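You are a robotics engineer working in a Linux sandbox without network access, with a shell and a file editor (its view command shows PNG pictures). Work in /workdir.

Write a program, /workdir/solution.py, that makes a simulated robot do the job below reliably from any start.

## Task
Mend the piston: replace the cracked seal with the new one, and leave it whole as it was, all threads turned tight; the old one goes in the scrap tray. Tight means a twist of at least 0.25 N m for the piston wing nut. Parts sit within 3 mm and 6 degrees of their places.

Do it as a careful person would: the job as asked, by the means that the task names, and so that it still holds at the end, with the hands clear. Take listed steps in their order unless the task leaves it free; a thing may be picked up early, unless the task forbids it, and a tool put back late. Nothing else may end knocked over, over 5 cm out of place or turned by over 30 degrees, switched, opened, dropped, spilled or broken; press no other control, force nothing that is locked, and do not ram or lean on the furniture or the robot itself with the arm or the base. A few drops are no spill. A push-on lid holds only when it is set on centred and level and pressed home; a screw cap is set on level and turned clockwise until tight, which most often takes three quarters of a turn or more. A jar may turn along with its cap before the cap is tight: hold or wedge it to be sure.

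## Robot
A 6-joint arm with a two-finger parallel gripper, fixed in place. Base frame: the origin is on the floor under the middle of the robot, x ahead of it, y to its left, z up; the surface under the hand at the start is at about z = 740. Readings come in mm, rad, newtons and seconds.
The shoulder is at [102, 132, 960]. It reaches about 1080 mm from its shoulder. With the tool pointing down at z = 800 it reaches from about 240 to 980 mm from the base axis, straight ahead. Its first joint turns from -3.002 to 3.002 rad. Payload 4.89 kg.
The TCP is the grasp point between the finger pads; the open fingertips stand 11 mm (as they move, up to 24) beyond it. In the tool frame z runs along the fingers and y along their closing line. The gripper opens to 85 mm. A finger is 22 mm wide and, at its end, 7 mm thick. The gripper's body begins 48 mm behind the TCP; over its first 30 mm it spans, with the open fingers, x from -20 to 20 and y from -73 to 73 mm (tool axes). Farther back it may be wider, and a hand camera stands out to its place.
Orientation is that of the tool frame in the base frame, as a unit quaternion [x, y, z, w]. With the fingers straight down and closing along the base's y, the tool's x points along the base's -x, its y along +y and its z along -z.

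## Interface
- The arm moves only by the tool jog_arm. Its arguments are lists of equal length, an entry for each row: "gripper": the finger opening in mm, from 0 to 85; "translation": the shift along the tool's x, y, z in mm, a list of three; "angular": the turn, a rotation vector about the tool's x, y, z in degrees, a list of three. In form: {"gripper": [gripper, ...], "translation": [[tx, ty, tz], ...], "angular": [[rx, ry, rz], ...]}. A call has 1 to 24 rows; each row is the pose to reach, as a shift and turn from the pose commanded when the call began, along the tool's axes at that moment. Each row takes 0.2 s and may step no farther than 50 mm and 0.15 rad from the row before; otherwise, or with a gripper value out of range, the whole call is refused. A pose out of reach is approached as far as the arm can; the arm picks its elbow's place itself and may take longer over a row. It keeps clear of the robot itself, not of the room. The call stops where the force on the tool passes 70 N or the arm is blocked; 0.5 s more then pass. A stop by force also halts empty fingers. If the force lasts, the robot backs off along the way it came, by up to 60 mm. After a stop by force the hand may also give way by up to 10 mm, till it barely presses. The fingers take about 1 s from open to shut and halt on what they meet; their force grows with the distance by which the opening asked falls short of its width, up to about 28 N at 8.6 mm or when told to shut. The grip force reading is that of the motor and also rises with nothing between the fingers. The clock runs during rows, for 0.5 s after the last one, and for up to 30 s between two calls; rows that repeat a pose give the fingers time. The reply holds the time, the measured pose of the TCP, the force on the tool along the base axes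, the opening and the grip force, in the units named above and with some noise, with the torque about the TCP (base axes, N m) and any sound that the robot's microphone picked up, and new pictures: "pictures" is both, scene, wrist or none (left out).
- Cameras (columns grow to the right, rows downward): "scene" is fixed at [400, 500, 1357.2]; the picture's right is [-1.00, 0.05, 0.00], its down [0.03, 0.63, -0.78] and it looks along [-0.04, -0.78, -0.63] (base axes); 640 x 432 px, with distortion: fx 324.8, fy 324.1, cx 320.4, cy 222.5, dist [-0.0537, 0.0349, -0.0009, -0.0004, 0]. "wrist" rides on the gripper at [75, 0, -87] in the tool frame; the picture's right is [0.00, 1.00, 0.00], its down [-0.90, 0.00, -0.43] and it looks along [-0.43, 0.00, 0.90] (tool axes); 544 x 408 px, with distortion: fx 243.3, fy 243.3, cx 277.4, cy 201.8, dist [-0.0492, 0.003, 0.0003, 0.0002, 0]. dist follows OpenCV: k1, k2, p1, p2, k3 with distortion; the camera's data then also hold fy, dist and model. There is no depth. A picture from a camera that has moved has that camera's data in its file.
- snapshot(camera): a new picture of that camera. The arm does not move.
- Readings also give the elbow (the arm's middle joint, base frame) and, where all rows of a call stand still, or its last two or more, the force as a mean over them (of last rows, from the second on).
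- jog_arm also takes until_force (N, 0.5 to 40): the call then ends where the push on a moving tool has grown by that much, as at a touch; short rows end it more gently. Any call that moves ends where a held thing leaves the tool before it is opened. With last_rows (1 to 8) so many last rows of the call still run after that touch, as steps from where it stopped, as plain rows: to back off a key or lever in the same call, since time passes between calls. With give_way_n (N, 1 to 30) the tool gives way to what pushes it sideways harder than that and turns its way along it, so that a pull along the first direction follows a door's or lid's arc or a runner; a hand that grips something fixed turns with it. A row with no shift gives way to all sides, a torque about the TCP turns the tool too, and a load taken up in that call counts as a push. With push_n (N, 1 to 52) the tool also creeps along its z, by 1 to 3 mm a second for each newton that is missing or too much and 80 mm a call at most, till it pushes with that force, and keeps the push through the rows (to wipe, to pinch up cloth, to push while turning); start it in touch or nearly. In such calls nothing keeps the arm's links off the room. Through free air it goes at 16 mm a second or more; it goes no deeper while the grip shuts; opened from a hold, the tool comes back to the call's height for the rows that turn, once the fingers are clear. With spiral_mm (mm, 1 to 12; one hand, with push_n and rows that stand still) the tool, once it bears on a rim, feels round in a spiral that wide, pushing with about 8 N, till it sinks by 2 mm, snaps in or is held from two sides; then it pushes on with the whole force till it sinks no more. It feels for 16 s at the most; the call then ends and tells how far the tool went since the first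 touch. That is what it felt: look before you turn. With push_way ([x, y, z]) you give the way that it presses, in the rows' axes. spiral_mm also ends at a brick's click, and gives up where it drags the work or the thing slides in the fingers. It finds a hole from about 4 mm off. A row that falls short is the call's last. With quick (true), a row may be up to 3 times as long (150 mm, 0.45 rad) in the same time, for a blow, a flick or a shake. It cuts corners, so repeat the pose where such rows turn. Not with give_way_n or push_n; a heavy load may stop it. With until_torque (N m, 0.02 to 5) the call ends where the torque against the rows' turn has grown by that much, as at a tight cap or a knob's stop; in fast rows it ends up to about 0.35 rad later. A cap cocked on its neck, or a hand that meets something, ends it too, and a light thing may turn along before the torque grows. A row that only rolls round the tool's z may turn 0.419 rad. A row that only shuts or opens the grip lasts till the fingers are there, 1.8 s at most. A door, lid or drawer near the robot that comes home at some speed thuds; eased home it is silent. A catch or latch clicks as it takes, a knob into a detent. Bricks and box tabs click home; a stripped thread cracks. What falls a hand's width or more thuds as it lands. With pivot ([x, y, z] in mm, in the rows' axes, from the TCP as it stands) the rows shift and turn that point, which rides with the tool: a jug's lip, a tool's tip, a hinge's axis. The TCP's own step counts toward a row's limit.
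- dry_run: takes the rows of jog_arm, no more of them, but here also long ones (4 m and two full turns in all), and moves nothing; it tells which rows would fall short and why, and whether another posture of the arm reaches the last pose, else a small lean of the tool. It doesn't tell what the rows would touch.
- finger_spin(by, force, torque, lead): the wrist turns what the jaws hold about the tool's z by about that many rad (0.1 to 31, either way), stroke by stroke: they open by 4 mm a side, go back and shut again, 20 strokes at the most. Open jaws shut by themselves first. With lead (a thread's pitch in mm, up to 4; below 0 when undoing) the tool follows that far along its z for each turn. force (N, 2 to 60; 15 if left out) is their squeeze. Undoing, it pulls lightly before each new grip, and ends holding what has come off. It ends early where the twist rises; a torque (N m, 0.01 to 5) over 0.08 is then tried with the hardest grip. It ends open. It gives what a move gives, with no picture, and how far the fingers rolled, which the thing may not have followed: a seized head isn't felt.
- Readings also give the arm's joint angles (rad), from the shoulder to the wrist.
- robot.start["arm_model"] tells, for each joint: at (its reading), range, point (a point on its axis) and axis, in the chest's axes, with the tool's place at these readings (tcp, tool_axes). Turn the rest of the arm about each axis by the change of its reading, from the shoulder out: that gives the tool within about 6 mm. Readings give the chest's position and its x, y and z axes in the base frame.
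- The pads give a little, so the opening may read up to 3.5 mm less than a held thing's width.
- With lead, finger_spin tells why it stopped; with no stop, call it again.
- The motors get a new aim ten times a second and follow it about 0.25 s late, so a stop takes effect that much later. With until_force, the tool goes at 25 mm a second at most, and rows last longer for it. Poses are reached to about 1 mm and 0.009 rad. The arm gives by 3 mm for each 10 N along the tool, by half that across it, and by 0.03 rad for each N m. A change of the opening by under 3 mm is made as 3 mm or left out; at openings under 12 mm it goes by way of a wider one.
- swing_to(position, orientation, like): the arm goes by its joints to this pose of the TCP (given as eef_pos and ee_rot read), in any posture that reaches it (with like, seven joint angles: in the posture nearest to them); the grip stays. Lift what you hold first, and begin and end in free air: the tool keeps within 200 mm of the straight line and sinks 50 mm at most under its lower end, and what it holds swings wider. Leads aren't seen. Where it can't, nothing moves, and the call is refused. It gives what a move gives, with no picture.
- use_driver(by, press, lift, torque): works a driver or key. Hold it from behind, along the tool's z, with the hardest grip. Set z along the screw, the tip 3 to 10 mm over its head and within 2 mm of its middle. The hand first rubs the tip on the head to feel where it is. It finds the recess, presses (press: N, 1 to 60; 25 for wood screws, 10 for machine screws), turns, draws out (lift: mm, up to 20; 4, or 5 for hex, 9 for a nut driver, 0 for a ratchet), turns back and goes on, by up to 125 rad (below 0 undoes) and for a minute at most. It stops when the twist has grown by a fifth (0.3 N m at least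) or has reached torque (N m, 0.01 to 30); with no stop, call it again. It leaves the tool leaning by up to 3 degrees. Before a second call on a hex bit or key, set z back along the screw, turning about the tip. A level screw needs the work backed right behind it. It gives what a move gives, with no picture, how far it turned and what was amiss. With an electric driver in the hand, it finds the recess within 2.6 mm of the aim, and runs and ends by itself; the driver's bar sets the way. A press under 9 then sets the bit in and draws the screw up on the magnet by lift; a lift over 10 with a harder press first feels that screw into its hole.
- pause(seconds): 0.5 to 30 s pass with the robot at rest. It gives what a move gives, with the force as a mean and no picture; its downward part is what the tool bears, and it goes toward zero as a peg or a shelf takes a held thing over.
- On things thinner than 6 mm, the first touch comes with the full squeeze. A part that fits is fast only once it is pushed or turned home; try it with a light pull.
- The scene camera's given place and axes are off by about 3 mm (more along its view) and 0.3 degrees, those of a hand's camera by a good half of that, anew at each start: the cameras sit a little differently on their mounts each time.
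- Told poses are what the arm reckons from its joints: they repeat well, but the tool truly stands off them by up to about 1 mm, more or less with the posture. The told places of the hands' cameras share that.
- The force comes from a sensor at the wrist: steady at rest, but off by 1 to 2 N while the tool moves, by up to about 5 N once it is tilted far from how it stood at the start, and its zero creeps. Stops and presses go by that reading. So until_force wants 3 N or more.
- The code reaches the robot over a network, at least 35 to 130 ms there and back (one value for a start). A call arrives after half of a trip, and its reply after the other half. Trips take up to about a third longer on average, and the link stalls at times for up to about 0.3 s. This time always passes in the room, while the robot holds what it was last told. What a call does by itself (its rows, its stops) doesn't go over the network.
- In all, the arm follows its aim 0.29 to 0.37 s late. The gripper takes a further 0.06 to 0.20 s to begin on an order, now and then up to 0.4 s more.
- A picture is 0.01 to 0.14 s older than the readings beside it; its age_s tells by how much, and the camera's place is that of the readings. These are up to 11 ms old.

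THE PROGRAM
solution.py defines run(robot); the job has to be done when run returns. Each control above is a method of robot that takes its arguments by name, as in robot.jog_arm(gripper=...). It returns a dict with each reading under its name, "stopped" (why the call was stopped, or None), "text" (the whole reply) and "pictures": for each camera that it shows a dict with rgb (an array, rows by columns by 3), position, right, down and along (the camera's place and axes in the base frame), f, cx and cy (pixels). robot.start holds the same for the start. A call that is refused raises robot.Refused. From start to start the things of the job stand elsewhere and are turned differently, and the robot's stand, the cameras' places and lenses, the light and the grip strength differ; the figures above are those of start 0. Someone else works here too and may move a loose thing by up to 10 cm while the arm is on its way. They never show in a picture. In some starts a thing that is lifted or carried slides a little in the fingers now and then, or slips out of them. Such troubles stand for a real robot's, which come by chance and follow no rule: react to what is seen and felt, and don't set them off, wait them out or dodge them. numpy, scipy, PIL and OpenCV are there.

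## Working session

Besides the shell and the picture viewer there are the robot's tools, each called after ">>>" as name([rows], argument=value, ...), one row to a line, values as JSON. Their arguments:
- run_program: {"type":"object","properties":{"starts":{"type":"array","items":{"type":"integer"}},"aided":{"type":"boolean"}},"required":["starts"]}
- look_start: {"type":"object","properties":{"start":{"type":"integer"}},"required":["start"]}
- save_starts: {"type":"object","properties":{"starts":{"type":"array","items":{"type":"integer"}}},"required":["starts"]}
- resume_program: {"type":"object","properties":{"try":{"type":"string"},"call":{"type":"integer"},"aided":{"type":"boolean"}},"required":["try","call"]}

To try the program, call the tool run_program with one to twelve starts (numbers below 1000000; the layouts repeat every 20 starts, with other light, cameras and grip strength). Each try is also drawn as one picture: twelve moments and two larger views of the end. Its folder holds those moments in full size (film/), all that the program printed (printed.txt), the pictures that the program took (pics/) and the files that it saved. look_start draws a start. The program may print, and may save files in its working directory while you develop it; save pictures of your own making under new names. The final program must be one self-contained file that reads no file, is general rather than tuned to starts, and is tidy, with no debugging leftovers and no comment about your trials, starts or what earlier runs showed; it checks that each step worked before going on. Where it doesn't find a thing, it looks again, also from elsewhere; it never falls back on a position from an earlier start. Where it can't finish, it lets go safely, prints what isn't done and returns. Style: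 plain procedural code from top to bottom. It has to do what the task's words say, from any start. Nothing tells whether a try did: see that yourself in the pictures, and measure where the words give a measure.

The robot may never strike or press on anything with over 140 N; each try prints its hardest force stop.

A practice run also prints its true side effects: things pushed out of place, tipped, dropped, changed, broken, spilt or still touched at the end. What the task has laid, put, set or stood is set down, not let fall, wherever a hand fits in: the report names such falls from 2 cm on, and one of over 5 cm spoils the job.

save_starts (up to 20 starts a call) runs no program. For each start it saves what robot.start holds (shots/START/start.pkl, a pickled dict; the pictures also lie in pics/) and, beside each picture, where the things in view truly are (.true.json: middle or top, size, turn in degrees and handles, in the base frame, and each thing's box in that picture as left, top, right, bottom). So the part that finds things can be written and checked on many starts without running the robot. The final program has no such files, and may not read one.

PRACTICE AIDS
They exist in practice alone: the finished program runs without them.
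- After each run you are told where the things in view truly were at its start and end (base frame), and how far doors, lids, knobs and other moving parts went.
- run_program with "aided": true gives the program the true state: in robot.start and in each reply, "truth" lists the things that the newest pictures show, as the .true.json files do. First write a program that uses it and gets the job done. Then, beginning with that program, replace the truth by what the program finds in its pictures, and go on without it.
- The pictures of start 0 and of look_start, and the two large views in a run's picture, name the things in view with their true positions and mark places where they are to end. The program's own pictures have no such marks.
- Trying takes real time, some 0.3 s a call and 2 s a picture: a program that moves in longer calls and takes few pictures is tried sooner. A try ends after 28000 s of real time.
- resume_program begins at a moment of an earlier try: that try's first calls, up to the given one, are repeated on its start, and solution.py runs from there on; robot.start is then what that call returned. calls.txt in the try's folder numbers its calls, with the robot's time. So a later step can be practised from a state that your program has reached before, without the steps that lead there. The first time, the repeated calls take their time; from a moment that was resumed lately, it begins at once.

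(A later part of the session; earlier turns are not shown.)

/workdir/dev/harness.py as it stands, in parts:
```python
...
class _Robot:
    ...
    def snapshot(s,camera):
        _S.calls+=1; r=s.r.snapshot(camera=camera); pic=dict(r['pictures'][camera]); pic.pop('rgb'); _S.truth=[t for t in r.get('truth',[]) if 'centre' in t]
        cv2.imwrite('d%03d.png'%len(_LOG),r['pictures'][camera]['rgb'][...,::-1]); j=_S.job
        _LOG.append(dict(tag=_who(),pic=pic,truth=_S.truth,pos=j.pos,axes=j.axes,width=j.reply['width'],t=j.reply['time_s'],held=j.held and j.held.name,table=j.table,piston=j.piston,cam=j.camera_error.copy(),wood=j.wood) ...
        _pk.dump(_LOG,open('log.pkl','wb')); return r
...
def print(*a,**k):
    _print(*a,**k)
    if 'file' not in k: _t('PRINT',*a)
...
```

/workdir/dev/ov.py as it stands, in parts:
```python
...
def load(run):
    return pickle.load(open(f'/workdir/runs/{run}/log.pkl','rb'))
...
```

>>> run_program(starts=[110,111,113,114,115,116,118,119,2301,4706,58243,771215])

```text
start 110: the program ran to its end; ended at 676 s after 341 calls; force stops 0; side effects: none; picture: runs/030_start110/film.png
truly, at the start (base frame, mm): seal middle [565.0, -41.0, 747.0], turned 113.0 degrees; piston spacer middle [650.0, -100.0, 841.0], turned -90.0 degrees; seal middle [650.0, -100.0, 850.0], turned -90.0 degrees; brass follower middle [650.0, -100.0, 862.0], turned -90.0 degrees; piston wing nut middle [650.0, -100.0, 878.0], turned -90.0 degrees; cracked seal middle [650.0, -100.0, 822.0], turned -90.0 degrees; scrap top [737.0, -166.0, 744.0], turned -78.0 degrees
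truly, at the end (base frame, mm): seal middle [650.0, -100.0, 822.0], turned 108.0 degrees; piston spacer middle [650.0, -100.0, 841.0], turned -92.0 degrees; seal middle [651.0, -100.0, 850.0], turned 2.0 degrees; brass follower middle [650.0, -100.0, 862.0], turned -91.0 degrees; piston wing nut middle [650.0, -100.0, 878.0], turned 89.0 degrees; cracked seal middle [740.0, -165.0, 751.0], turned -94.0 degrees; scrap top [737.0, -166.0, 744.0], turned -78.0 degrees; scrap tray middle [737.0, -166.0, 753.0], turned -78.0 degrees; pump piston leaflet middle [948.0, -101.0, 873.0], turned -86.0 degrees; lettered back board middle [675.0, -542.0, 794.0], turned 0.0 degrees
The piston is mended.

start 111: the program ran to its end; ended at 713 s after 343 calls; force stops 0; side effects: none; picture: runs/030_start111/film.png
truly, at the start (base frame, mm): seal middle [561.0, -641.0, 747.0], turned -98.0 degrees; piston spacer middle [495.0, -636.0, 841.0], turned -135.0 degrees; seal middle [495.0, -636.0, 850.0], turned -135.0 degrees; brass follower middle [495.0, -636.0, 862.0], turned -135.0 degrees; piston wing nut middle [495.0, -636.0, 878.0], turned -135.0 degrees; cracked seal middle [495.0, -636.0, 822.0], turned -135.0 degrees; scrap top [459.0, -814.0, 744.0], turned -144.0 degrees
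truly, at the end (base frame, mm): seal middle [495.0, -637.0, 822.0], turned 25.0 degrees; piston spacer middle [495.0, -637.0, 841.0], turned -137.0 degrees; seal middle [496.0, -637.0, 850.0], turned -135.0 degrees; brass follower middle [495.0, -637.0, 862.0], turned -140.0 degrees; piston wing nut middle [495.0, -636.0, 878.0], turned 51.0 degrees; cracked seal middle [462.0, -813.0, 751.0], turned -144.0 degrees; scrap top [459.0, -814.0, 744.0], turned -144.0 degrees; scrap tray middle [459.0, -814.0, 753.0], turned -144.0 degrees; pump piston leaflet middle [738.0, -865.0, 873.0], turned -129.0 degrees; lettered back board middle [200.0, -967.0, 794.0], turned -45.0 degrees; board holder middle [173.0, -993.0, 754.0], turned -45.0 degrees
The piston is mended.

start 113: the program ran to its end; ended at 802 s after 381 calls; force stops 0; side effects: none; picture: runs/030_start113/film.png
truly, at the start (base frame, mm): seal middle [661.0, -102.0, 747.0], turned -119.0 degrees; piston spacer middle [700.0, -200.0, 841.0], turned -90.0 degrees; seal middle [700.0, -200.0, 850.0], turned -90.0 degrees; brass follower middle [700.0, -200.0, 862.0], turned -90.0 degrees; piston wing nut middle [700.0, -200.0, 878.0], turned -90.0 degrees; cracked seal middle [700.0, -200.0, 822.0], turned -90.0 degrees; scrap top [743.0, -369.0, 744.0], turned -62.0 degrees
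truly, at the end (base frame, mm): seal middle [701.0, -200.0, 822.0], turned -126.0 degrees; piston spacer middle [700.0, -200.0, 841.0], turned -78.0 degrees; seal middle [700.0, -200.0, 850.0], turned -37.0 degrees; brass follower middle [701.0, -200.0, 862.0], turned -92.0 degrees; piston wing nut middle [700.0, -200.0, 878.0], turned 87.0 degrees; cracked seal middle [745.0, -368.0, 751.0], turned -65.0 degrees; scrap top [743.0, -369.0, 744.0], turned -62.0 degrees; scrap tray middle [743.0, -369.0, 753.0], turned -62.0 degrees; pump piston leaflet middle [979.0, -226.0, 873.0], turned -91.0 degrees; lettered back board middle [725.0, -642.0, 794.0], turned 0.0 degrees; sloping side board middle [725.0, -680.0, 785.0], turned 0.0 degrees; board holder middle [725.0, -680.0, 754.0], turned 0.0 degrees; post knob middle [570.0, -645.0, 753.0], turned -90.0 degrees; sloping side board middle [725.0, -718.0, 785.0], turned 0.0 degrees
Trying again: the seal is no longer where it was.
Trying again: the follower slipped out of the fingers.
The piston is mended.

start 114: the program ran to its end; ended at 863 s after 414 calls; force stops 0; side effects: none; picture: runs/030_start114/film.png
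truly, at the start (base frame, mm): seal middle [647.0, -229.0, 747.0], turned 159.0 degrees; piston spacer middle [700.0, -250.0, 841.0], turned -90.0 degrees; seal middle [700.0, -250.0, 850.0], turned -90.0 degrees; brass follower middle [700.0, -250.0, 862.0], turned -90.0 degrees; piston wing nut middle [700.0, -250.0, 878.0], turned -90.0 degrees; cracked seal middle [700.0, -250.0, 822.0], turned -90.0 degrees; scrap top [795.0, -361.0, 744.0], turned 177.0 degrees
truly, at the end (base frame, mm): seal middle [700.0, -251.0, 822.0], turned 172.0 degrees; piston spacer middle [700.0, -250.0, 841.0], turned -90.0 degrees; seal middle [700.0, -251.0, 850.0], turned -90.0 degrees; brass follower middle [700.0, -251.0, 862.0], turned -96.0 degrees; piston wing nut middle [700.0, -250.0, 878.0], turned 89.0 degrees; cracked seal middle [797.0, -360.0, 751.0], turned -105.0 degrees; scrap top [795.0, -361.0, 744.0], turned 177.0 degrees; scrap tray middle [795.0, -361.0, 753.0], turned 177.0 degrees; pump piston leaflet middle [1023.0, -314.0, 873.0], turned -102.0 degrees; lettered back board middle [725.0, -692.0, 794.0], turned 0.0 degrees; sloping side board middle [725.0, -730.0, 785.0], turned 0.0 degrees
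Trying again: the follower slipped out of the fingers.
Trying again: the seal is no longer where it was.
The piston is mended.

start 115: the program ran to its end; ended at 663 s after 335 calls; force stops 0; side effects: none; picture: runs/030_start115/film.png
truly, at the start (base frame, mm): seal middle [502.0, -31.0, 747.0], turned 53.0 degrees; piston spacer middle [600.0, -200.0, 841.0], turned -90.0 degrees; seal middle [600.0, -200.0, 850.0], turned -90.0 degrees; brass follower middle [600.0, -200.0, 862.0], turned -90.0 degrees; piston wing nut middle [600.0, -200.0, 878.0], turned -90.0 degrees; cracked seal middle [600.0, -200.0, 822.0], turned -90.0 degrees; scrap top [697.0, -320.0, 744.0], turned -124.0 degrees
truly, at the end (base frame, mm): seal middle [600.0, -200.0, 822.0], turned 39.0 degrees; piston spacer middle [601.0, -200.0, 841.0], turned -10.0 degrees; seal middle [601.0, -200.0, 850.0], turned -89.0 degrees; brass follower middle [600.0, -199.0, 862.0], turned -90.0 degrees; piston wing nut middle [600.0, -200.0, 878.0], turned 89.0 degrees; cracked seal middle [699.0, -319.0, 751.0], turned -130.0 degrees; scrap top [697.0, -320.0, 744.0], turned -124.0 degrees; scrap tray middle [697.0, -320.0, 753.0], turned -124.0 degrees; pump piston leaflet middle [935.0, -307.0, 873.0], turned -87.0 degrees
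The piston is mended.

start 116: the program ran to its end; ended at 673 s after 344 calls; force stops 1, the hardest at 72 N; side effects: none; picture: runs/030_start116/film.png
truly, at the start (base frame, mm): seal middle [735.0, -87.0, 747.0], turned 72.0 degrees; piston spacer middle [750.0, -200.0, 841.0], turned -90.0 degrees; seal middle [750.0, -200.0, 850.0], turned -90.0 degrees; brass follower middle [750.0, -200.0, 862.0], turned -90.0 degrees; piston wing nut middle [750.0, -200.0, 878.0], turned -90.0 degrees; cracked seal middle [750.0, -200.0, 822.0], turned -90.0 degrees; scrap top [772.0, -376.0, 744.0], turned -114.0 degrees
truly, at the end (base frame, mm): seal middle [750.0, -201.0, 822.0], turned 87.0 degrees; piston spacer middle [751.0, -200.0, 841.0], turned 39.0 degrees; seal middle [750.0, -201.0, 850.0], turned -105.0 degrees; brass follower middle [751.0, -200.0, 862.0], turned -102.0 degrees; piston wing nut middle [750.0, -200.0, 878.0], turned 88.0 degrees; cracked seal middle [774.0, -375.0, 751.0], turned -124.0 degrees; scrap top [772.0, -376.0, 744.0], turned -114.0 degrees; scrap tray middle [772.0, -376.0, 753.0], turned -114.0 degrees; lettered back board middle [775.0, -642.0, 794.0], turned 0.0 degrees; pump piston leaflet middle [1052.0, -271.0, 873.0], turned -94.0 degrees; sloping side board middle [775.0, -680.0, 785.0], turned 0.0 degrees; post knob middle [620.0, -645.0, 753.0], turned -90.0 degrees; board holder middle [775.0, -680.0, 754.0], turned 0.0 degrees; sloping side board middle [775.0, -718.0, 785.0], turned 0.0 degrees; post knob middle [620.0, -705.0, 753.0], turned -90.0 degrees
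The piston is mended.

start 118: the program ran to its end; ended at 700 s after 349 calls; force stops 0; side effects: none; picture: runs/030_start118/film.png
truly, at the start (base frame, mm): seal middle [624.0, 12.0, 747.0], turned 48.0 degrees; piston spacer middle [700.0, -100.0, 841.0], turned -90.0 degrees; seal middle [700.0, -100.0, 850.0], turned -90.0 degrees; brass follower middle [700.0, -100.0, 862.0], turned -90.0 degrees; piston wing nut middle [700.0, -100.0, 878.0], turned -90.0 degrees; cracked seal middle [700.0, -100.0, 822.0], turned -90.0 degrees; scrap top [700.0, -225.0, 744.0], turned 37.0 degrees
truly, at the end (base frame, mm): seal middle [700.0, -100.0, 822.0], turned 27.0 degrees; piston spacer middle [701.0, -100.0, 841.0], turned -91.0 degrees; seal middle [700.0, -100.0, 850.0], turned -77.0 degrees; brass follower middle [700.0, -100.0, 862.0], turned -95.0 degrees; piston wing nut middle [700.0, -100.0, 878.0], turned 90.0 degrees; cracked seal middle [700.0, -224.0, 751.0], turned -157.0 degrees; scrap top [700.0, -225.0, 744.0], turned 37.0 degrees; scrap tray middle [700.0, -225.0, 753.0], turned 37.0 degrees; pump piston leaflet middle [1018.0, -215.0, 873.0], turned -90.0 degrees; lettered back board middle [725.0, -542.0, 794.0], turned 0.0 degrees; sloping side board middle [725.0, -580.0, 785.0], turned 0.0 degrees; post knob middle [570.0, -545.0, 753.0], turned -90.0 degrees; board holder middle [725.0, -580.0, 754.0], turned 0.0 degrees
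Trying again: the follower slipped out of the fingers.
The piston is mended.

start 119: the program ran to its end; ended at 681 s after 335 calls; force stops 0; side effects: none; picture: runs/030_start119/film.png
truly, at the start (base frame, mm): seal middle [697.0, -46.0, 747.0], turned 116.0 degrees; piston spacer middle [750.0, -250.0, 841.0], turned -90.0 degrees; seal middle [750.0, -250.0, 850.0], turned -90.0 degrees; brass follower middle [750.0, -250.0, 862.0], turned -90.0 degrees; piston wing nut middle [750.0, -250.0, 878.0], turned -90.0 degrees; cracked seal middle [750.0, -250.0, 822.0], turned -90.0 degrees; scrap top [778.0, -432.0, 744.0], turned -70.0 degrees
truly, at the end (base frame, mm): seal middle [750.0, -251.0, 822.0], turned 100.0 degrees; piston spacer middle [750.0, -251.0, 841.0], turned -10.0 degrees; seal middle [750.0, -251.0, 850.0], turned -87.0 degrees; brass follower middle [750.0, -251.0, 862.0], turned -91.0 degrees; piston wing nut middle [750.0, -250.0, 878.0], turned 93.0 degrees; cracked seal middle [779.0, -431.0, 751.0], turned -77.0 degrees; scrap top [778.0, -432.0, 744.0], turned -70.0 degrees; scrap tray middle [778.0, -432.0, 753.0], turned -70.0 degrees; lettered back board middle [775.0, -692.0, 794.0], turned 0.0 degrees; pump piston leaflet middle [1074.0, -362.0, 873.0], turned -76.0 degrees; sloping side board middle [775.0, -730.0, 785.0], turned 0.0 degrees; board holder middle [775.0, -730.0, 754.0], turned 0.0 degrees; sloping side board middle [775.0, -768.0, 785.0], turned 0.0 degrees
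The piston is mended.

start 2301: the program ran to its end; ended at 665 s after 335 calls; force stops 0; side effects: none; picture: runs/030_start2301/film.png
truly, at the start (base frame, mm): seal middle [567.0, -45.0, 747.0], turned -150.0 degrees; piston spacer middle [650.0, -150.0, 841.0], turned -90.0 degrees; seal middle [650.0, -150.0, 850.0], turned -90.0 degrees; brass follower middle [650.0, -150.0, 862.0], turned -90.0 degrees; piston wing nut middle [650.0, -150.0, 878.0], turned -90.0 degrees; cracked seal middle [650.0, -150.0, 822.0], turned -90.0 degrees; scrap top [715.0, -238.0, 744.0], turned -118.0 degrees
truly, at the end (base frame, mm): seal middle [651.0, -151.0, 822.0], turned -159.0 degrees; piston spacer middle [650.0, -150.0, 841.0], turned -88.0 degrees; seal middle [651.0, -150.0, 850.0], turned -89.0 degrees; brass follower middle [650.0, -151.0, 862.0], turned -90.0 degrees; piston wing nut middle [650.0, -150.0, 878.0], turned 86.0 degrees; cracked seal middle [716.0, -237.0, 751.0], turned -50.0 degrees; scrap top [715.0, -238.0, 744.0], turned -118.0 degrees; scrap tray middle [715.0, -238.0, 753.0], turned -118.0 degrees; pump piston leaflet middle [949.0, -233.0, 873.0], turned -93.0 degrees; lettered back board middle [675.0, -592.0, 794.0], turned 0.0 degrees
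The piston is mended.

start 4706: the program ran to its end; ended at 702 s after 359 calls; force stops 0; side effects: none; picture: runs/030_start4706/film.png
truly, at the start (base frame, mm): seal middle [570.0, 4.0, 747.0], turned -75.0 degrees; piston spacer middle [650.0, -100.0, 841.0], turned -90.0 degrees; seal middle [650.0, -100.0, 850.0], turned -90.0 degrees; brass follower middle [650.0, -100.0, 862.0], turned -90.0 degrees; piston wing nut middle [650.0, -100.0, 878.0], turned -90.0 degrees; cracked seal middle [650.0, -100.0, 822.0], turned -90.0 degrees; scrap top [749.0, -223.0, 744.0], turned -103.0 degrees
truly, at the end (base frame, mm): seal middle [650.0, -100.0, 822.0], turned -85.0 degrees; piston spacer middle [651.0, -100.0, 841.0], turned -91.0 degrees; seal middle [650.0, -100.0, 850.0], turned -90.0 degrees; brass follower middle [650.0, -100.0, 862.0], turned -93.0 degrees; piston wing nut middle [650.0, -100.0, 878.0], turned 89.0 degrees; cracked seal middle [751.0, -222.0, 751.0], turned -46.0 degrees; scrap top [749.0, -223.0, 744.0], turned -103.0 degrees; scrap tray middle [749.0, -223.0, 753.0], turned -103.0 degrees; pump piston leaflet middle [988.0, -168.0, 873.0], turned -82.0 degrees; lettered back board middle [675.0, -542.0, 794.0], turned 0.0 degrees; sloping side board middle [675.0, -580.0, 785.0], turned 0.0 degrees
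Trying again: the follower has shifted in the fingers.
The piston is mended.

start 58243: the program ran to its end; ended at 1687 s after 795 calls; force stops 0; side effects: pp worn was dropped, not set down; picture: runs/030_start58243/film.png
truly, at the start (base frame, mm): seal middle [524.0, -94.0, 747.0], turned -144.0 degrees; seal middle [600.0, -200.0, 850.0], turned -90.0 degrees; brass follower middle [600.0, -200.0, 862.0], turned -90.0 degrees; piston wing nut middle [600.0, -200.0, 878.0], turned -90.0 degrees; cracked seal middle [600.0, -200.0, 822.0], turned -90.0 degrees; scrap top [707.0, -224.0, 744.0], turned -101.0 degrees; scrap tray middle [707.0, -224.0, 753.0], turned -101.0 degrees
truly, at the end (base frame, mm): seal middle [600.0, -201.0, 822.0], turned -153.0 degrees; piston spacer middle [149.0, 91.0, 58.0], turned -91.0 degrees; seal middle [613.0, -89.0, 747.0], turned -100.0 degrees; brass follower middle [553.0, -299.0, 745.0], turned -123.0 degrees; piston wing nut middle [492.0, -221.0, 751.0], turned -62.0 degrees; cracked seal middle [706.0, -206.0, 751.0], turned 119.0 degrees; scrap top [715.0, -228.0, 744.0], turned -101.0 degrees; scrap tray middle [715.0, -228.0, 753.0], turned -101.0 degrees; pump piston leaflet middle [933.0, -243.0, 873.0], turned -93.0 degrees
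Trying again: the spacer slipped out of the fingers.
Trying again: the spacer slipped out of the fingers.
Trying again: the spacer lay in too tight a spot.
Trying again: the fingers did not close on the spacer.
Trying again: the fingers met something on their way to the spacer.
Trying again: the spacer lay in too tight a spot.
Trying again: the fingers met something on their way to the spacer.
Trying again: the fingers did not close on the spacer.
Trying again: the fingers did not close on the spacer.
Trying again: the fingers did not close on the spacer.
Trying again: the fingers met something on their way to the spacer.
Trying again: the fingers did not close on the spacer.
Trying again: the fingers did not close on the spacer.
Stopping: the spacer could not be handled. Not done: put the other parts back, tighten the wing nut, make sure that the cracked seal lies in the tray.

start 771215: the program ran to its end; ended at 666 s after 333 calls; force stops 0; side effects: none; picture: runs/030_start771215/film.png
truly, at the start (base frame, mm): seal middle [502.0, -31.0, 747.0], turned 53.0 degrees; piston spacer middle [600.0, -200.0, 841.0], turned -90.0 degrees; seal middle [600.0, -200.0, 850.0], turned -90.0 degrees; brass follower middle [600.0, -200.0, 862.0], turned -90.0 degrees; piston wing nut middle [600.0, -200.0, 878.0], turned -90.0 degrees; cracked seal middle [600.0, -200.0, 822.0], turned -90.0 degrees; scrap top [697.0, -320.0, 744.0], turned -124.0 degrees; scrap tray middle [697.0, -320.0, 753.0], turned -124.0 degrees
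truly, at the end (base frame, mm): seal middle [600.0, -201.0, 822.0], turned 39.0 degrees; piston spacer middle [600.0, -200.0, 841.0], turned -9.0 degrees; seal middle [600.0, -201.0, 850.0], turned -89.0 degrees; brass follower middle [600.0, -201.0, 862.0], turned -90.0 degrees; piston wing nut middle [600.0, -200.0, 878.0], turned 91.0 degrees; cracked seal middle [699.0, -319.0, 751.0], turned -130.0 degrees; scrap top [697.0, -320.0, 744.0], turned -124.0 degrees; scrap tray middle [697.0, -320.0, 753.0], turned -124.0 degrees; pump piston leaflet middle [935.0, -307.0, 873.0], turned -87.0 degrees; lettered back board middle [625.0, -642.0, 794.0], turned 0.0 degrees
The piston is mended.
```

```bash
cd /workdir; cmp solution.py dev/prog.py && echo same; d=runs/030_start58243; ls $d/film; ls $d/pics/*.png | wc -l; grep snapshot $d/calls.txt | awk '{printf "%s@%s ",$1,$2}'; echo; ls $d/pics/*.png | xargs -n1 basename | sed 's/_wrist.png//' | tr '\n' ' '; echo; grep -v "jog_arm$\|snapshot$" runs/030_start116/calls.txt | head; cat $d/pics/$(ls $d/pics | grep json | sed -n 30p)
```

```text
same
00_0s.png
01_49s.png
02_98s.png
03_148s.png
04_238s.png
05_381s.png
06_586s.png
07_764s.png
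08_947s.png
09_1107s.png
10_1375s.png
11_1687s.png
231
1@0.1 2@0.2 4@3.1 6@6.6 8@9.8 10@11.0 12@14.2 15@18.8 23@32.5 25@36.1 28@43.2 30@45.9 32@48.9 34@51.9 94@192.0 101@205.3 109@217.9 116@231.8 119@235.0 126@246.5 133@260.4 141@274.8 148@284.9 151@288.7 159@306.9 167@326.2 172@336.9 178@345.3 195@381.0 203@393.1 205@396.7 208@403.9 210@406.6 212@409.6 214@412.4 223@433.7 234@460.4 236@463.4 238@466.4 249@489.6 258@506.1 260@509.7 263@516.8 265@519.4 267@522.4 269@525.2 271@531.0 274@539.6 276@542.6 278@547.9 280@551.8 282@554.8 285@561.4 287@564.4 289@567.4 292@573.1 294@576.7 297@583.8 299@586.4 301@589.4 303@592.2 305@598.4 308@606.9 310@609.9 320@641.5 322@645.1 325@652.2 328@660.2 331@668.7 333@671.7 344@700.5 346@704.1 349@711.2 352@719.3 355@727.8 357@730.8 359@735.8 361@738.8 363@741.6 365@746.9 367@750.1 369@752.9 371@758.2 373@761.2 375@764.2 378@771.2 380@774.8 383@781.9 386@790.0 389@798.5 391@801.5 400@824.9 402@828.6 405@835.6 408@843.8 411@852.3 413@855.3 415@860.5 417@863.5 419@866.5 421@872.7 423@875.7 425@878.5 427@884.7 429@887.7 431@890.7 434@897.7 436@901.4 439@908.4 442@916.5 445@925.1 447@928.1 458@960.8 460@964.6 463@971.7 466@980.1 469@988.6 471@991.8 473@996.9 475@999.9 477@1002.7 479@1008.8 481@1011.6 483@1014.6 485@1020.7 487@1023.8 489@1026.8 492@1033.7 494@1037.3 497@1044.3 500@1052.6 503@1061.1 505@1064.1 514@1088.2 516@1091.8 519@1098.9 522@1107.1 525@1115.7 527@1118.7 529@1123.5 531@1126.5 533@1129.5 535@1135.3 537@1138.1 539@1141.1 541@1147.3 543@1150.3 545@1153.1 548@1159.9 550@1163.5 553@1170.7 556@1179.0 559@1187.5 561@1190.2 574@1219.0 576@1222.6 579@1229.7 582@1238.0 585@1246.5 587@1249.5 600@1279.9 602@1283.5 605@1290.6 607@1293.1 609@1296.1 611@1299.1 614@1308.4 616@1311.4 618@1314.4 620@1319.4 622@1322.4 624@1325.4 626@1330.7 628@1333.7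 630@1336.7 633@1343.4 635@1347.0 638@1354.0 640@1356.5 642@1359.5 644@1362.5 657@1389.6 659@1393.2 662@1400.3 664@1402.8 666@1405.8 668@1408.8 671@1418.3 673@1421.2 675@1424.0 677@1429.0 679@1432.0 681@1435.0 683@1442.4 685@1445.5 687@1448.4 690@1455.2 692@1458.8 695@1465.9 697@1468.4 699@1471.4 701@1474.4 712@1499.6 714@1503.2 717@1510.3 720@1518.7 723@1527.2 725@1530.2 727@1533.2 729@1536.2 731@1539.1 733@1544.1 735@1547.0 737@1550.0 739@1555.4 741@1558.3 743@1561.1 746@1567.8 748@1571.4 751@1578.5 754@1586.8 757@1595.3 759@1598.3 773@1634.0 775@1637.6 778@1644.7 781@1652.9 784@1661.5 786@1664.5 
000_scene.png 000 001_scene.png 002 004 007 009 011 014 017 027 030 034 036 039 041 119 127 136 144 147 155 163 172 180 183 192 201 207 213 232 240 242 246 248 250 252 262 274 276 278 290 300 302 305 307 309 312 314 317 319 321 323 326 329 331 333 336 338 341 344 346 348 350 353 355 366 368 372 375 378 380 392 394 397 400 404 406 408 410 412 414 416 418 420 422 425 428 430 433 436 439 441 451 453 456 459 463 465 467 469 471 473 475 477 479 481 483 487 489 492 495 498 500 512 514 517 520 523 525 527 530 532 534 536 538 540 542 544 547 549 552 556 559 561 570 572 575 579 582 584 586 588 590 592 594 596 598 600 602 605 607 611 614 617 619 632 634 637 641 644 646 659 661 664 666 668 670 674 676 678 680 682 684 686 688 690 693 695 698 700 702 704 718 720 723 725 727 729 732 734 736 738 740 742 744 746 749 752 754 757 759 761 763 774 776 779 782 786 788 790 792 794 796 798 800 802 804 806 809 811 814 817 820 822 837 839 842 845 848 850 
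{"position": [568.1, -114.4, 1012.1], "right": [0.5587, 0.8294, 0.0068], "down": [0.7469, -0.5067, 0.4308], "along": [0.3606, -0.2355, -0.9025], "f": 243.3, "cx": 277.4, "cy": 201.8, "fy": 243.3, "dist": [-0.0492, 0.003, 0.0003, 0.0002, 0], "model": "radial", "age_s": 0.025}
```

View /workdir/runs/030_start58243/film.png

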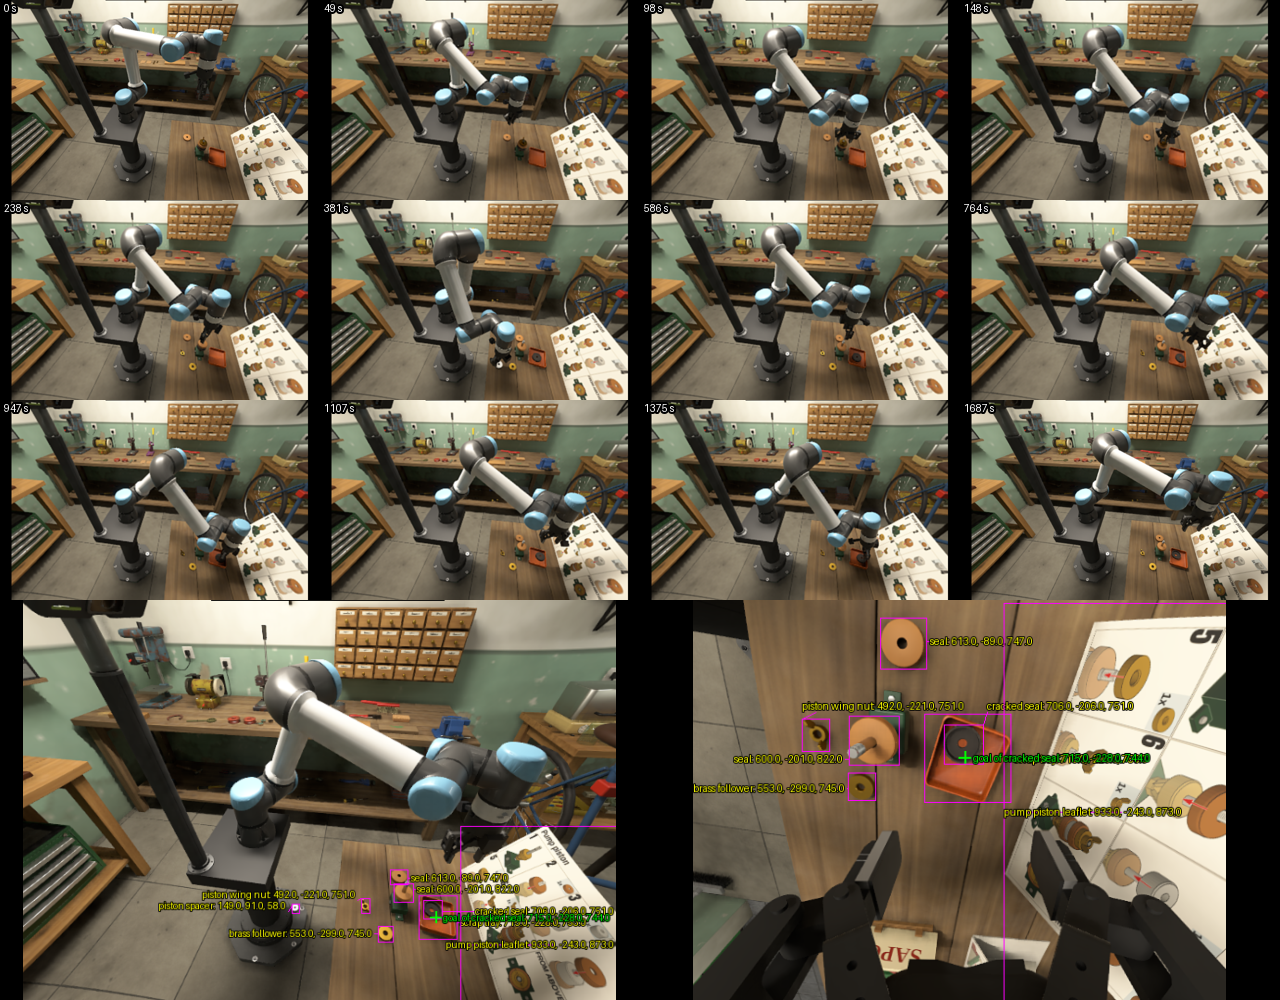

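```bash
cd /workdir; d=runs/030_start58243; python3 - <<'E'
import cv2,numpy as np,json
d='runs/030_start58243/pics/'
ns=[232,240,242,246,248,250,252,262,274,276,278,290,300,302,305,307,309,312,314,317]
ims=[]
for n in ns:
    a=cv2.resize(cv2.imread(d+'%03d_wrist.png'%n),None,fx=0.6,fy=0.6,interpolation=cv2.INTER_AREA); j=json.load(open(d+'%03d_wrist.json'%n))
    cv2.putText(a,'%d %s'%(n,[int(x) for x in j['position']]),(4,16),0,0.5,(0,255,255),2); ims.append(a)
cv2.imwrite('a.png',np.vstack([np.hstack(ims[i:i+5]) for i in range(0,20,5)]))
E
sed -n '195,260p' $d/calls.txt | sed 's/ s jog_arm//; s/ s snapshot/*/' | tr '\n' ';'
```

```text
195 381.0*;196 383.5;197 385.2;198 386.5;199 388.0;200 389.9;201 391.4;202 393.1;203 393.1*;204 396.6;205 396.7*;206 401.4;207 403.8;208 403.9*;209 406.5;210 406.6*;211 409.5;212 409.6*;213 412.3;214 412.4*;215 416.1;216 421.4;217 422.5;218 425.0;219 426.7;220 428.0;221 429.6;222 433.6;223 433.7*;224 436.9;225 439.2;226 444.9;227 446.6;228 448.7;229 450.2;230 451.3;231 452.7;232 455.0;233 460.3;234 460.4*;235 463.3;236 463.4*;237 466.3;238 466.4*;239 470.2;240 472.5;241 474.4;242 479.7;243 482.1;244 483.9;245 485.1;246 486.9;247 488.5;248 489.4;249 489.6*;250 492.6;251 494.9;252 496.3;253 497.4;254 499.3;255 500.8;256 503.1;257 506.0;258 506.1*;259 509.6;260 509.7*;
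```

View /workdir/a.png

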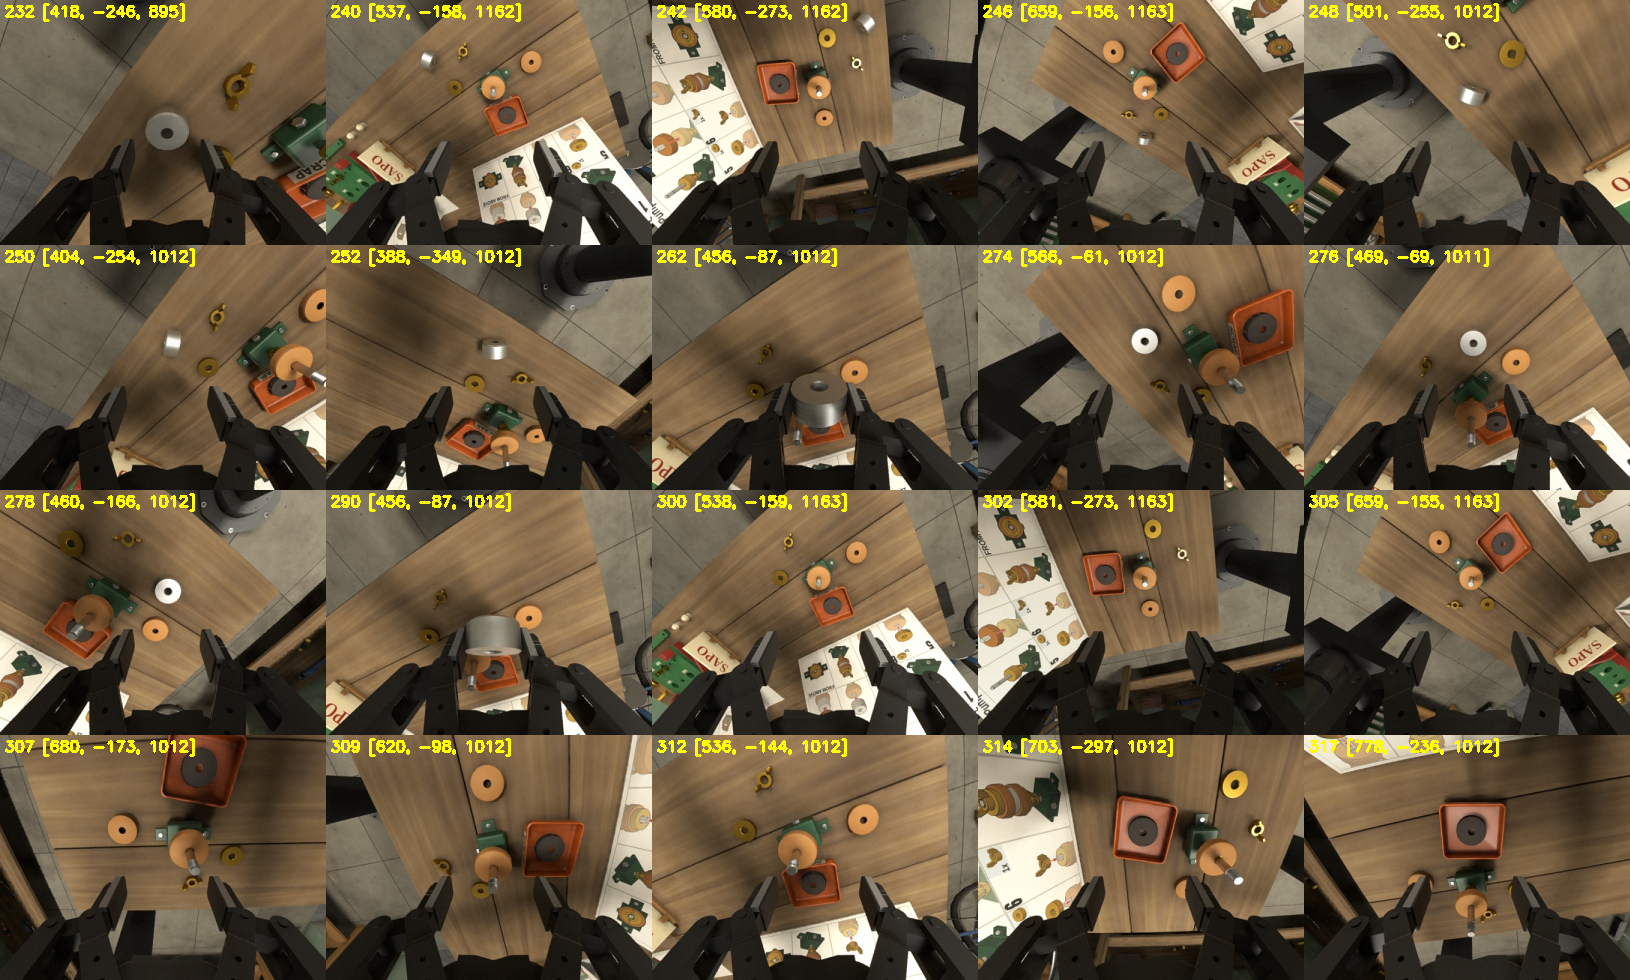

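```bash
cd /workdir; cat > solution.py <<'E'
import cv2
def run(robot):
    s=robot.start
    print(s['time_s'],s['eef_pos'],s['ee_rot'],s['contact_force'],s['width'],s['stopped'])
    for cam in ('wrist','scene'):
        r=robot.snapshot(camera=cam); cv2.imwrite('z_%s.png'%cam,r['pictures'][cam]['rgb'][...,::-1])
        print([(t['centre'],t['yaw'],t['tilt']) for t in r['truth'] if 'spacer' in t['name']])
E
```

```text
(no output)
```

>>> resume_program(try="030_start58243", call=254, aided=true)

```text
start 58243: the program ran to its end; ended at 500 s after 2 calls; force stops 0; side effects: none; picture: runs/031_start58243/film.png
truly, at the start (base frame, mm): seal middle [524.0, -94.0, 747.0], turned -144.0 degrees; seal middle [600.0, -200.0, 850.0], turned -90.0 degrees; brass follower middle [600.0, -200.0, 862.0], turned -90.0 degrees; piston wing nut middle [600.0, -200.0, 878.0], turned -90.0 degrees; cracked seal middle [600.0, -200.0, 822.0], turned -90.0 degrees; scrap top [707.0, -224.0, 744.0], turned -101.0 degrees; scrap tray middle [707.0, -224.0, 753.0], turned -101.0 degrees
truly, at the end (base frame, mm): seal middle [600.0, -201.0, 822.0], turned -153.0 degrees; piston spacer middle [149.0, 91.0, 58.0], turned -91.0 degrees; seal middle [613.0, -89.0, 747.0], turned -100.0 degrees; brass follower middle [553.0, -299.0, 745.0], turned -123.0 degrees; piston wing nut middle [492.0, -221.0, 751.0], turned -62.0 degrees; cracked seal middle [708.0, -223.0, 751.0], turned -32.0 degrees; scrap top [707.0, -224.0, 744.0], turned -101.0 degrees; scrap tray middle [707.0, -224.0, 753.0], turned -101.0 degrees; pump piston leaflet middle [933.0, -243.0, 873.0], turned -93.0 degrees
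499.3 [529.8, -112.3, 925.3] [-0.376, 0.78, -0.216, -0.451] [0.9, 0.4, 1.8] 70.9 None
[]
[([149.0, 91.0, 58.0], -91.0, 0)]
```

>>> resume_program(try="030_start58243", call=255, aided=true)

```text
start 58243: the program ran to its end; ended at 501 s after 2 calls; force stops 0; side effects: none; picture: runs/032_start58243/film.png
truly, at the start (base frame, mm): seal middle [524.0, -94.0, 747.0], turned -144.0 degrees; seal middle [600.0, -200.0, 850.0], turned -90.0 degrees; brass follower middle [600.0, -200.0, 862.0], turned -90.0 degrees; piston wing nut middle [600.0, -200.0, 878.0], turned -90.0 degrees; cracked seal middle [600.0, -200.0, 822.0], turned -90.0 degrees; scrap top [707.0, -224.0, 744.0], turned -101.0 degrees; scrap tray middle [707.0, -224.0, 753.0], turned -101.0 degrees
truly, at the end (base frame, mm): seal middle [600.0, -201.0, 822.0], turned -153.0 degrees; piston spacer middle [149.0, 91.0, 58.0], turned -91.0 degrees; seal middle [613.0, -89.0, 747.0], turned -100.0 degrees; brass follower middle [553.0, -299.0, 745.0], turned -123.0 degrees; piston wing nut middle [492.0, -221.0, 751.0], turned -62.0 degrees; cracked seal middle [708.0, -223.0, 751.0], turned -32.0 degrees; scrap top [707.0, -224.0, 744.0], turned -101.0 degrees; scrap tray middle [707.0, -224.0, 753.0], turned -101.0 degrees
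500.8 [529.7, -112.0, 1076.2] [-0.377, 0.78, -0.216, -0.45] [1.0, -0.1, 1.6] 70.9 None
[([149.0, 91.0, 58.0], -91.0, 0)]
[([149.0, 91.0, 58.0], -91.0, 0)]
```

>>> resume_program(try="030_start58243", call=238, aided=true)

```text
start 58243: the program ran to its end; ended at 467 s after 2 calls; force stops 0; side effects: none; picture: runs/033_start58243/film.png
truly, at the start (base frame, mm): seal middle [524.0, -94.0, 747.0], turned -144.0 degrees; seal middle [600.0, -200.0, 850.0], turned -90.0 degrees; brass follower middle [600.0, -200.0, 862.0], turned -90.0 degrees; piston wing nut middle [600.0, -200.0, 878.0], turned -90.0 degrees; cracked seal middle [600.0, -200.0, 822.0], turned -90.0 degrees; scrap top [707.0, -224.0, 744.0], turned -101.0 degrees; scrap tray middle [707.0, -224.0, 753.0], turned -101.0 degrees
truly, at the end (base frame, mm): 
466.4 [522.3, -122.5, 925.5] [-0.302, 0.953, -0.001, 0.0] [-0.5, 0.4, 0.1] 58.7 None
[]
[]
```

```bash
cd /workdir; cp dev/prog.py solution.py; cat dev/drop.py dev/dropcfg.py dev/dropsum.sh
```

```text
def _mend(job):
    rng=np.random.default_rng(int(abs(job.pos[0]*100+job.pos[1]*7))+SEED)
    find_piston(job); measure_piston(job)
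    stack=[make_part(name,seat,'rod',job.piston) for name,seat in STACK]
    nut,new_seal=stack[0],make_part('seal',0,'lost',job.piston)
    job.parts=stack+[new_seal]; measure_height(job,nut); find_on_table(job,new_seal)
    stack[4].colour='black'; stack[4].any_way_up=True
    def fumble(job,part):
        way=rng.uniform(0,2*np.pi)
        if kind=='high':
            xy=job.piston+rng.uniform(10,90)*heading(way); travel(job,xy,OVER_ROD,middle_yaw(xy)+rng.uniform(-1,1),rng.uniform(-.3,.3))
        elif kind[0]=='t' and kind[1:].isdigit():
            global grips
            park(job,part); g=grips
            def grips(p):
                t=g(p)[1]; t.tilts=[0.7]; return [t]
            try: pick_up(job,part)
            finally: grips=g
            xy=free_place(job,part); cols=obstacles(job,part); tl=0.7-np.radians(int(kind[1:]))
            plan=max((make_plan(job,cols,at_height(xy,30),y,-1.05,60) for y in wrist_yaws(xy)),key=lambda p:p.score); travel(job,plan.xy,OVER_ROD,plan.yaw)
            move(job,plan.xy,OVER_ROD,tilt=tl); move(job,plan.xy,20,step=10,until_force=5); rise(job,hand_height(job)+4)
        elif kind=='corner':
            xy=job.tray.xy+job.tray.axes@(rng.choice([-1,1],2)*(np.array(TRAY_HALF)-5-np.array([1,rng.uniform(1,1.5)])[rng.permutation(2)]*max(part.width/2,20)))
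            travel(job,xy,OVER_ROD,middle_yaw(xy)); move(job,xy,part.hang+30,step=10,until_force=5)
        elif kind=='stand':
            xy=job.piston+(48+max(part.width/2-14,0))*heading(rng.choice([0,np.pi])+rng.uniform(-.5,.5)); y=middle_yaw(xy); y+=np.clip(wrap(bearing(xy-job.piston)-y),-2.8,2.8)
            travel(job,xy,OVER_ROD,y); move(job,xy,part.hang+20,step=10,until_force=5)
        elif kind=='tray':
            xy=job.tray.xy+rng.uniform(20,70)*heading(way); xy=within_reach(job,xy,OVER_ROD); travel(job,xy,OVER_ROD,middle_yaw(xy)); move(job,xy,100)
        else:
            xy=free_place(job,part); cols=obstacles(job,part)
            plan=max((make_plan(job,cols,at_height(xy,30),y,-1.05,60) for y in wrist_yaws(xy)),key=lambda p:p.score); travel(job,plan.xy,OVER_ROD,plan.yaw)
            move(job,plan.xy,OVER_ROD,tilt=-1.6 if kind=='edge' else -2.0)
            if kind=='edge': move(job,plan.xy,130)
        xy=job.pos[:2]; let_go(job,min(job.reply['width']+(10 if kind in('corner','stand') else 25),85)); part.where,part.xy='lost',xy; _t('DROP',part.name,part.colour,kind,_r(xy))
        rise(job,OVER_ROD); move(job,job.aim[0][:2],OVER_ROD,tilt=0.0)
    gone=[]
    for i,kinds in PLAN:
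        part=job.parts[i]; kind=kinds and rng.choice(kinds.split())
        if any(part is g for g in gone): continue
        try:
            if kind: bring(job,part,fumble)
            bring(job,part,park)
            t=min([t for t in _S.truth if t['name'].endswith(_N[part.name])],key=lambda t:distance(np.array(t['centre'][:2]),part.xy),default=None)
            if kind: _t('RESULT',part.name,part.colour,'tray',_r(job.tray.xy),t and (t['tilt'],round(distance(np.array(t['centre'][:2]),part.xy),1)))
        except GiveUp as e:
            _t('RESULT GIVEUP',part.name,e); gone.append(part); withdraw(job)
            if part.where!='table': part.where='gone'
def print(*a,**k):
    if 'file' in k: _print(*a,**k)
    else: _t('PRINT',*a)

SEED=1; TRIES=8; PLAN=[(0,'corner'),(1,'corner stand'),(2,'corner'),(3,'corner stand'),(0,'tray'),(3,'tray')]
#!/bin/bash
# usage: dropsum.sh run
for d in runs/$1*; do echo "=== $d"; sed -n '/DROP/,/RESULT/p' $d/trace.txt | grep -E "DROP|RESULT|PRINT|fit_any_pose|grip_plan|passed|blocked${3}" | sed -E "s/'//g; s/Trying again: //; s/fit_any_pose/ANY/; s/^ *[0-9.]+ c[0-9]+ //; s/(\.[0-9])[0-9]([],])/\1\2/g; s/grip_plan (wing nut|\w+)/  plan/" | cut -c1-${2:-130}; done
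```

```bash
cd /workdir; cat > solution.py <<'E'
import cv2
def run(robot):
    s=robot.start
    print(s['time_s'],s['eef_pos'],s['ee_rot'],s['contact_force'],s['width'],s['grasp_force'],s['stopped'],[l for l in s['text'].split('\n') if 'heard' in l])
    for cam in ('wrist','scene'):
        r=robot.snapshot(camera=cam); cv2.imwrite('z_%s.png'%cam,r['pictures'][cam]['rgb'][...,::-1])
        print([(t['centre'],t['yaw'],t['tilt']) for t in r['truth'] if 'spacer' in t['name']])
E
```

```text
(no output)
```

>>> resume_program(try="030_start58243", call=251, aided=true)

```text
start 58243: the program ran to its end; ended at 495 s after 2 calls; force stops 0; side effects: pp spacer is still touched; picture: runs/034_start58243/film.png
truly, at the start (base frame, mm): seal middle [524.0, -94.0, 747.0], turned -144.0 degrees; seal middle [600.0, -200.0, 850.0], turned -90.0 degrees; brass follower middle [600.0, -200.0, 862.0], turned -90.0 degrees; piston wing nut middle [600.0, -200.0, 878.0], turned -90.0 degrees; cracked seal middle [600.0, -200.0, 822.0], turned -90.0 degrees; scrap top [707.0, -224.0, 744.0], turned -101.0 degrees; scrap tray middle [707.0, -224.0, 753.0], turned -101.0 degrees
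truly, at the end (base frame, mm): seal middle [600.0, -201.0, 822.0], turned -153.0 degrees; piston spacer middle [521.0, -123.0, 921.0], turned -18.0 degrees; seal middle [613.0, -89.0, 747.0], turned -100.0 degrees; brass follower middle [553.0, -299.0, 745.0], turned -123.0 degrees; piston wing nut middle [492.0, -221.0, 751.0], turned -62.0 degrees; cracked seal middle [708.0, -223.0, 751.0], turned -32.0 degrees; scrap top [707.0, -224.0, 744.0], turned -101.0 degrees; scrap tray middle [707.0, -224.0, 753.0], turned -101.0 degrees; pump piston leaflet middle [933.0, -243.0, 873.0], turned -93.0 degrees
494.9 [529.7, -112.1, 925.2] [-0.376, 0.779, -0.217, -0.452] [1.0, -0.1, 0.8] 45.2 27.3 None []
[([521.0, -123.0, 921.0], -18.0, 80)]
[([521.0, -123.0, 921.0], -18.0, 80)]
```

>>> resume_program(try="030_start58243", call=252, aided=true)

```text
start 58243: the program ran to its end; ended at 501 s after 2 calls; force stops 0; side effects: pp spacer is still touched; picture: runs/035_start58243/film.png
truly, at the start (base frame, mm): seal middle [524.0, -94.0, 747.0], turned -144.0 degrees; seal middle [600.0, -200.0, 850.0], turned -90.0 degrees; brass follower middle [600.0, -200.0, 862.0], turned -90.0 degrees; piston wing nut middle [600.0, -200.0, 878.0], turned -90.0 degrees; cracked seal middle [600.0, -200.0, 822.0], turned -90.0 degrees; scrap top [707.0, -224.0, 744.0], turned -101.0 degrees; scrap tray middle [707.0, -224.0, 753.0], turned -101.0 degrees
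truly, at the end (base frame, mm): seal middle [600.0, -201.0, 822.0], turned -153.0 degrees; piston spacer middle [520.0, -124.0, 799.0], turned -21.0 degrees; seal middle [613.0, -89.0, 747.0], turned -100.0 degrees; brass follower middle [553.0, -299.0, 745.0], turned -123.0 degrees; piston wing nut middle [492.0, -221.0, 751.0], turned -62.0 degrees; cracked seal middle [708.0, -223.0, 751.0], turned -32.0 degrees; scrap top [707.0, -224.0, 744.0], turned -101.0 degrees; scrap tray middle [707.0, -224.0, 753.0], turned -101.0 degrees; pump piston leaflet middle [933.0, -243.0, 873.0], turned -93.0 degrees
500.4 [529.4, -112.4, 804.0] [-0.376, 0.78, -0.216, -0.452] [1.0, -0.2, 1.1] 44.8 27.3 None []
[([520.0, -124.0, 799.0], -21.0, 80)]
[([520.0, -124.0, 799.0], -21.0, 80)]
```

>>> resume_program(try="030_start58243", call=237, aided=true)

```text
start 58243: the program ran to its end; ended at 467 s after 2 calls; force stops 0; side effects: none; picture: runs/036_start58243/film.png
truly, at the start (base frame, mm): seal middle [524.0, -94.0, 747.0], turned -144.0 degrees; seal middle [600.0, -200.0, 850.0], turned -90.0 degrees; brass follower middle [600.0, -200.0, 862.0], turned -90.0 degrees; piston wing nut middle [600.0, -200.0, 878.0], turned -90.0 degrees; cracked seal middle [600.0, -200.0, 822.0], turned -90.0 degrees; scrap top [707.0, -224.0, 744.0], turned -101.0 degrees; scrap tray middle [707.0, -224.0, 753.0], turned -101.0 degrees
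truly, at the end (base frame, mm): 
466.3 [522.2, -122.5, 925.3] [-0.301, 0.954, -0.001, -0.001] [-0.2, 0.4, 0.0] 58.7 0.1 None []
[]
[]
```

```bash
cd /workdir; cp dev/prog.py solution.py; python3 - <<'E'
import cv2,numpy as np
d='runs/030_start58243/pics/'
def crop(n,cx,cy,h=60):
    a=cv2.imread(d+'%03d_wrist.png'%n); cx,cy=int(cx/0.6),int(cy/0.6)
    return cv2.resize(a[cy-h:cy+h,cx-h:cx+h],(360,360),interpolation=cv2.INTER_CUBIC)
ims=[crop(232,167,132),crop(248,169,96,40),crop(250,173,98,40),crop(252,168,104,40),crop(262,167,155,75),crop(274,166,96,40),crop(276,169,98,40),crop(290,167,146,75)]
cv2.imwrite('a.png',np.vstack([np.hstack(ims[:4]),np.hstack(ims[4:])]))
E
```

```text
(no output)
```

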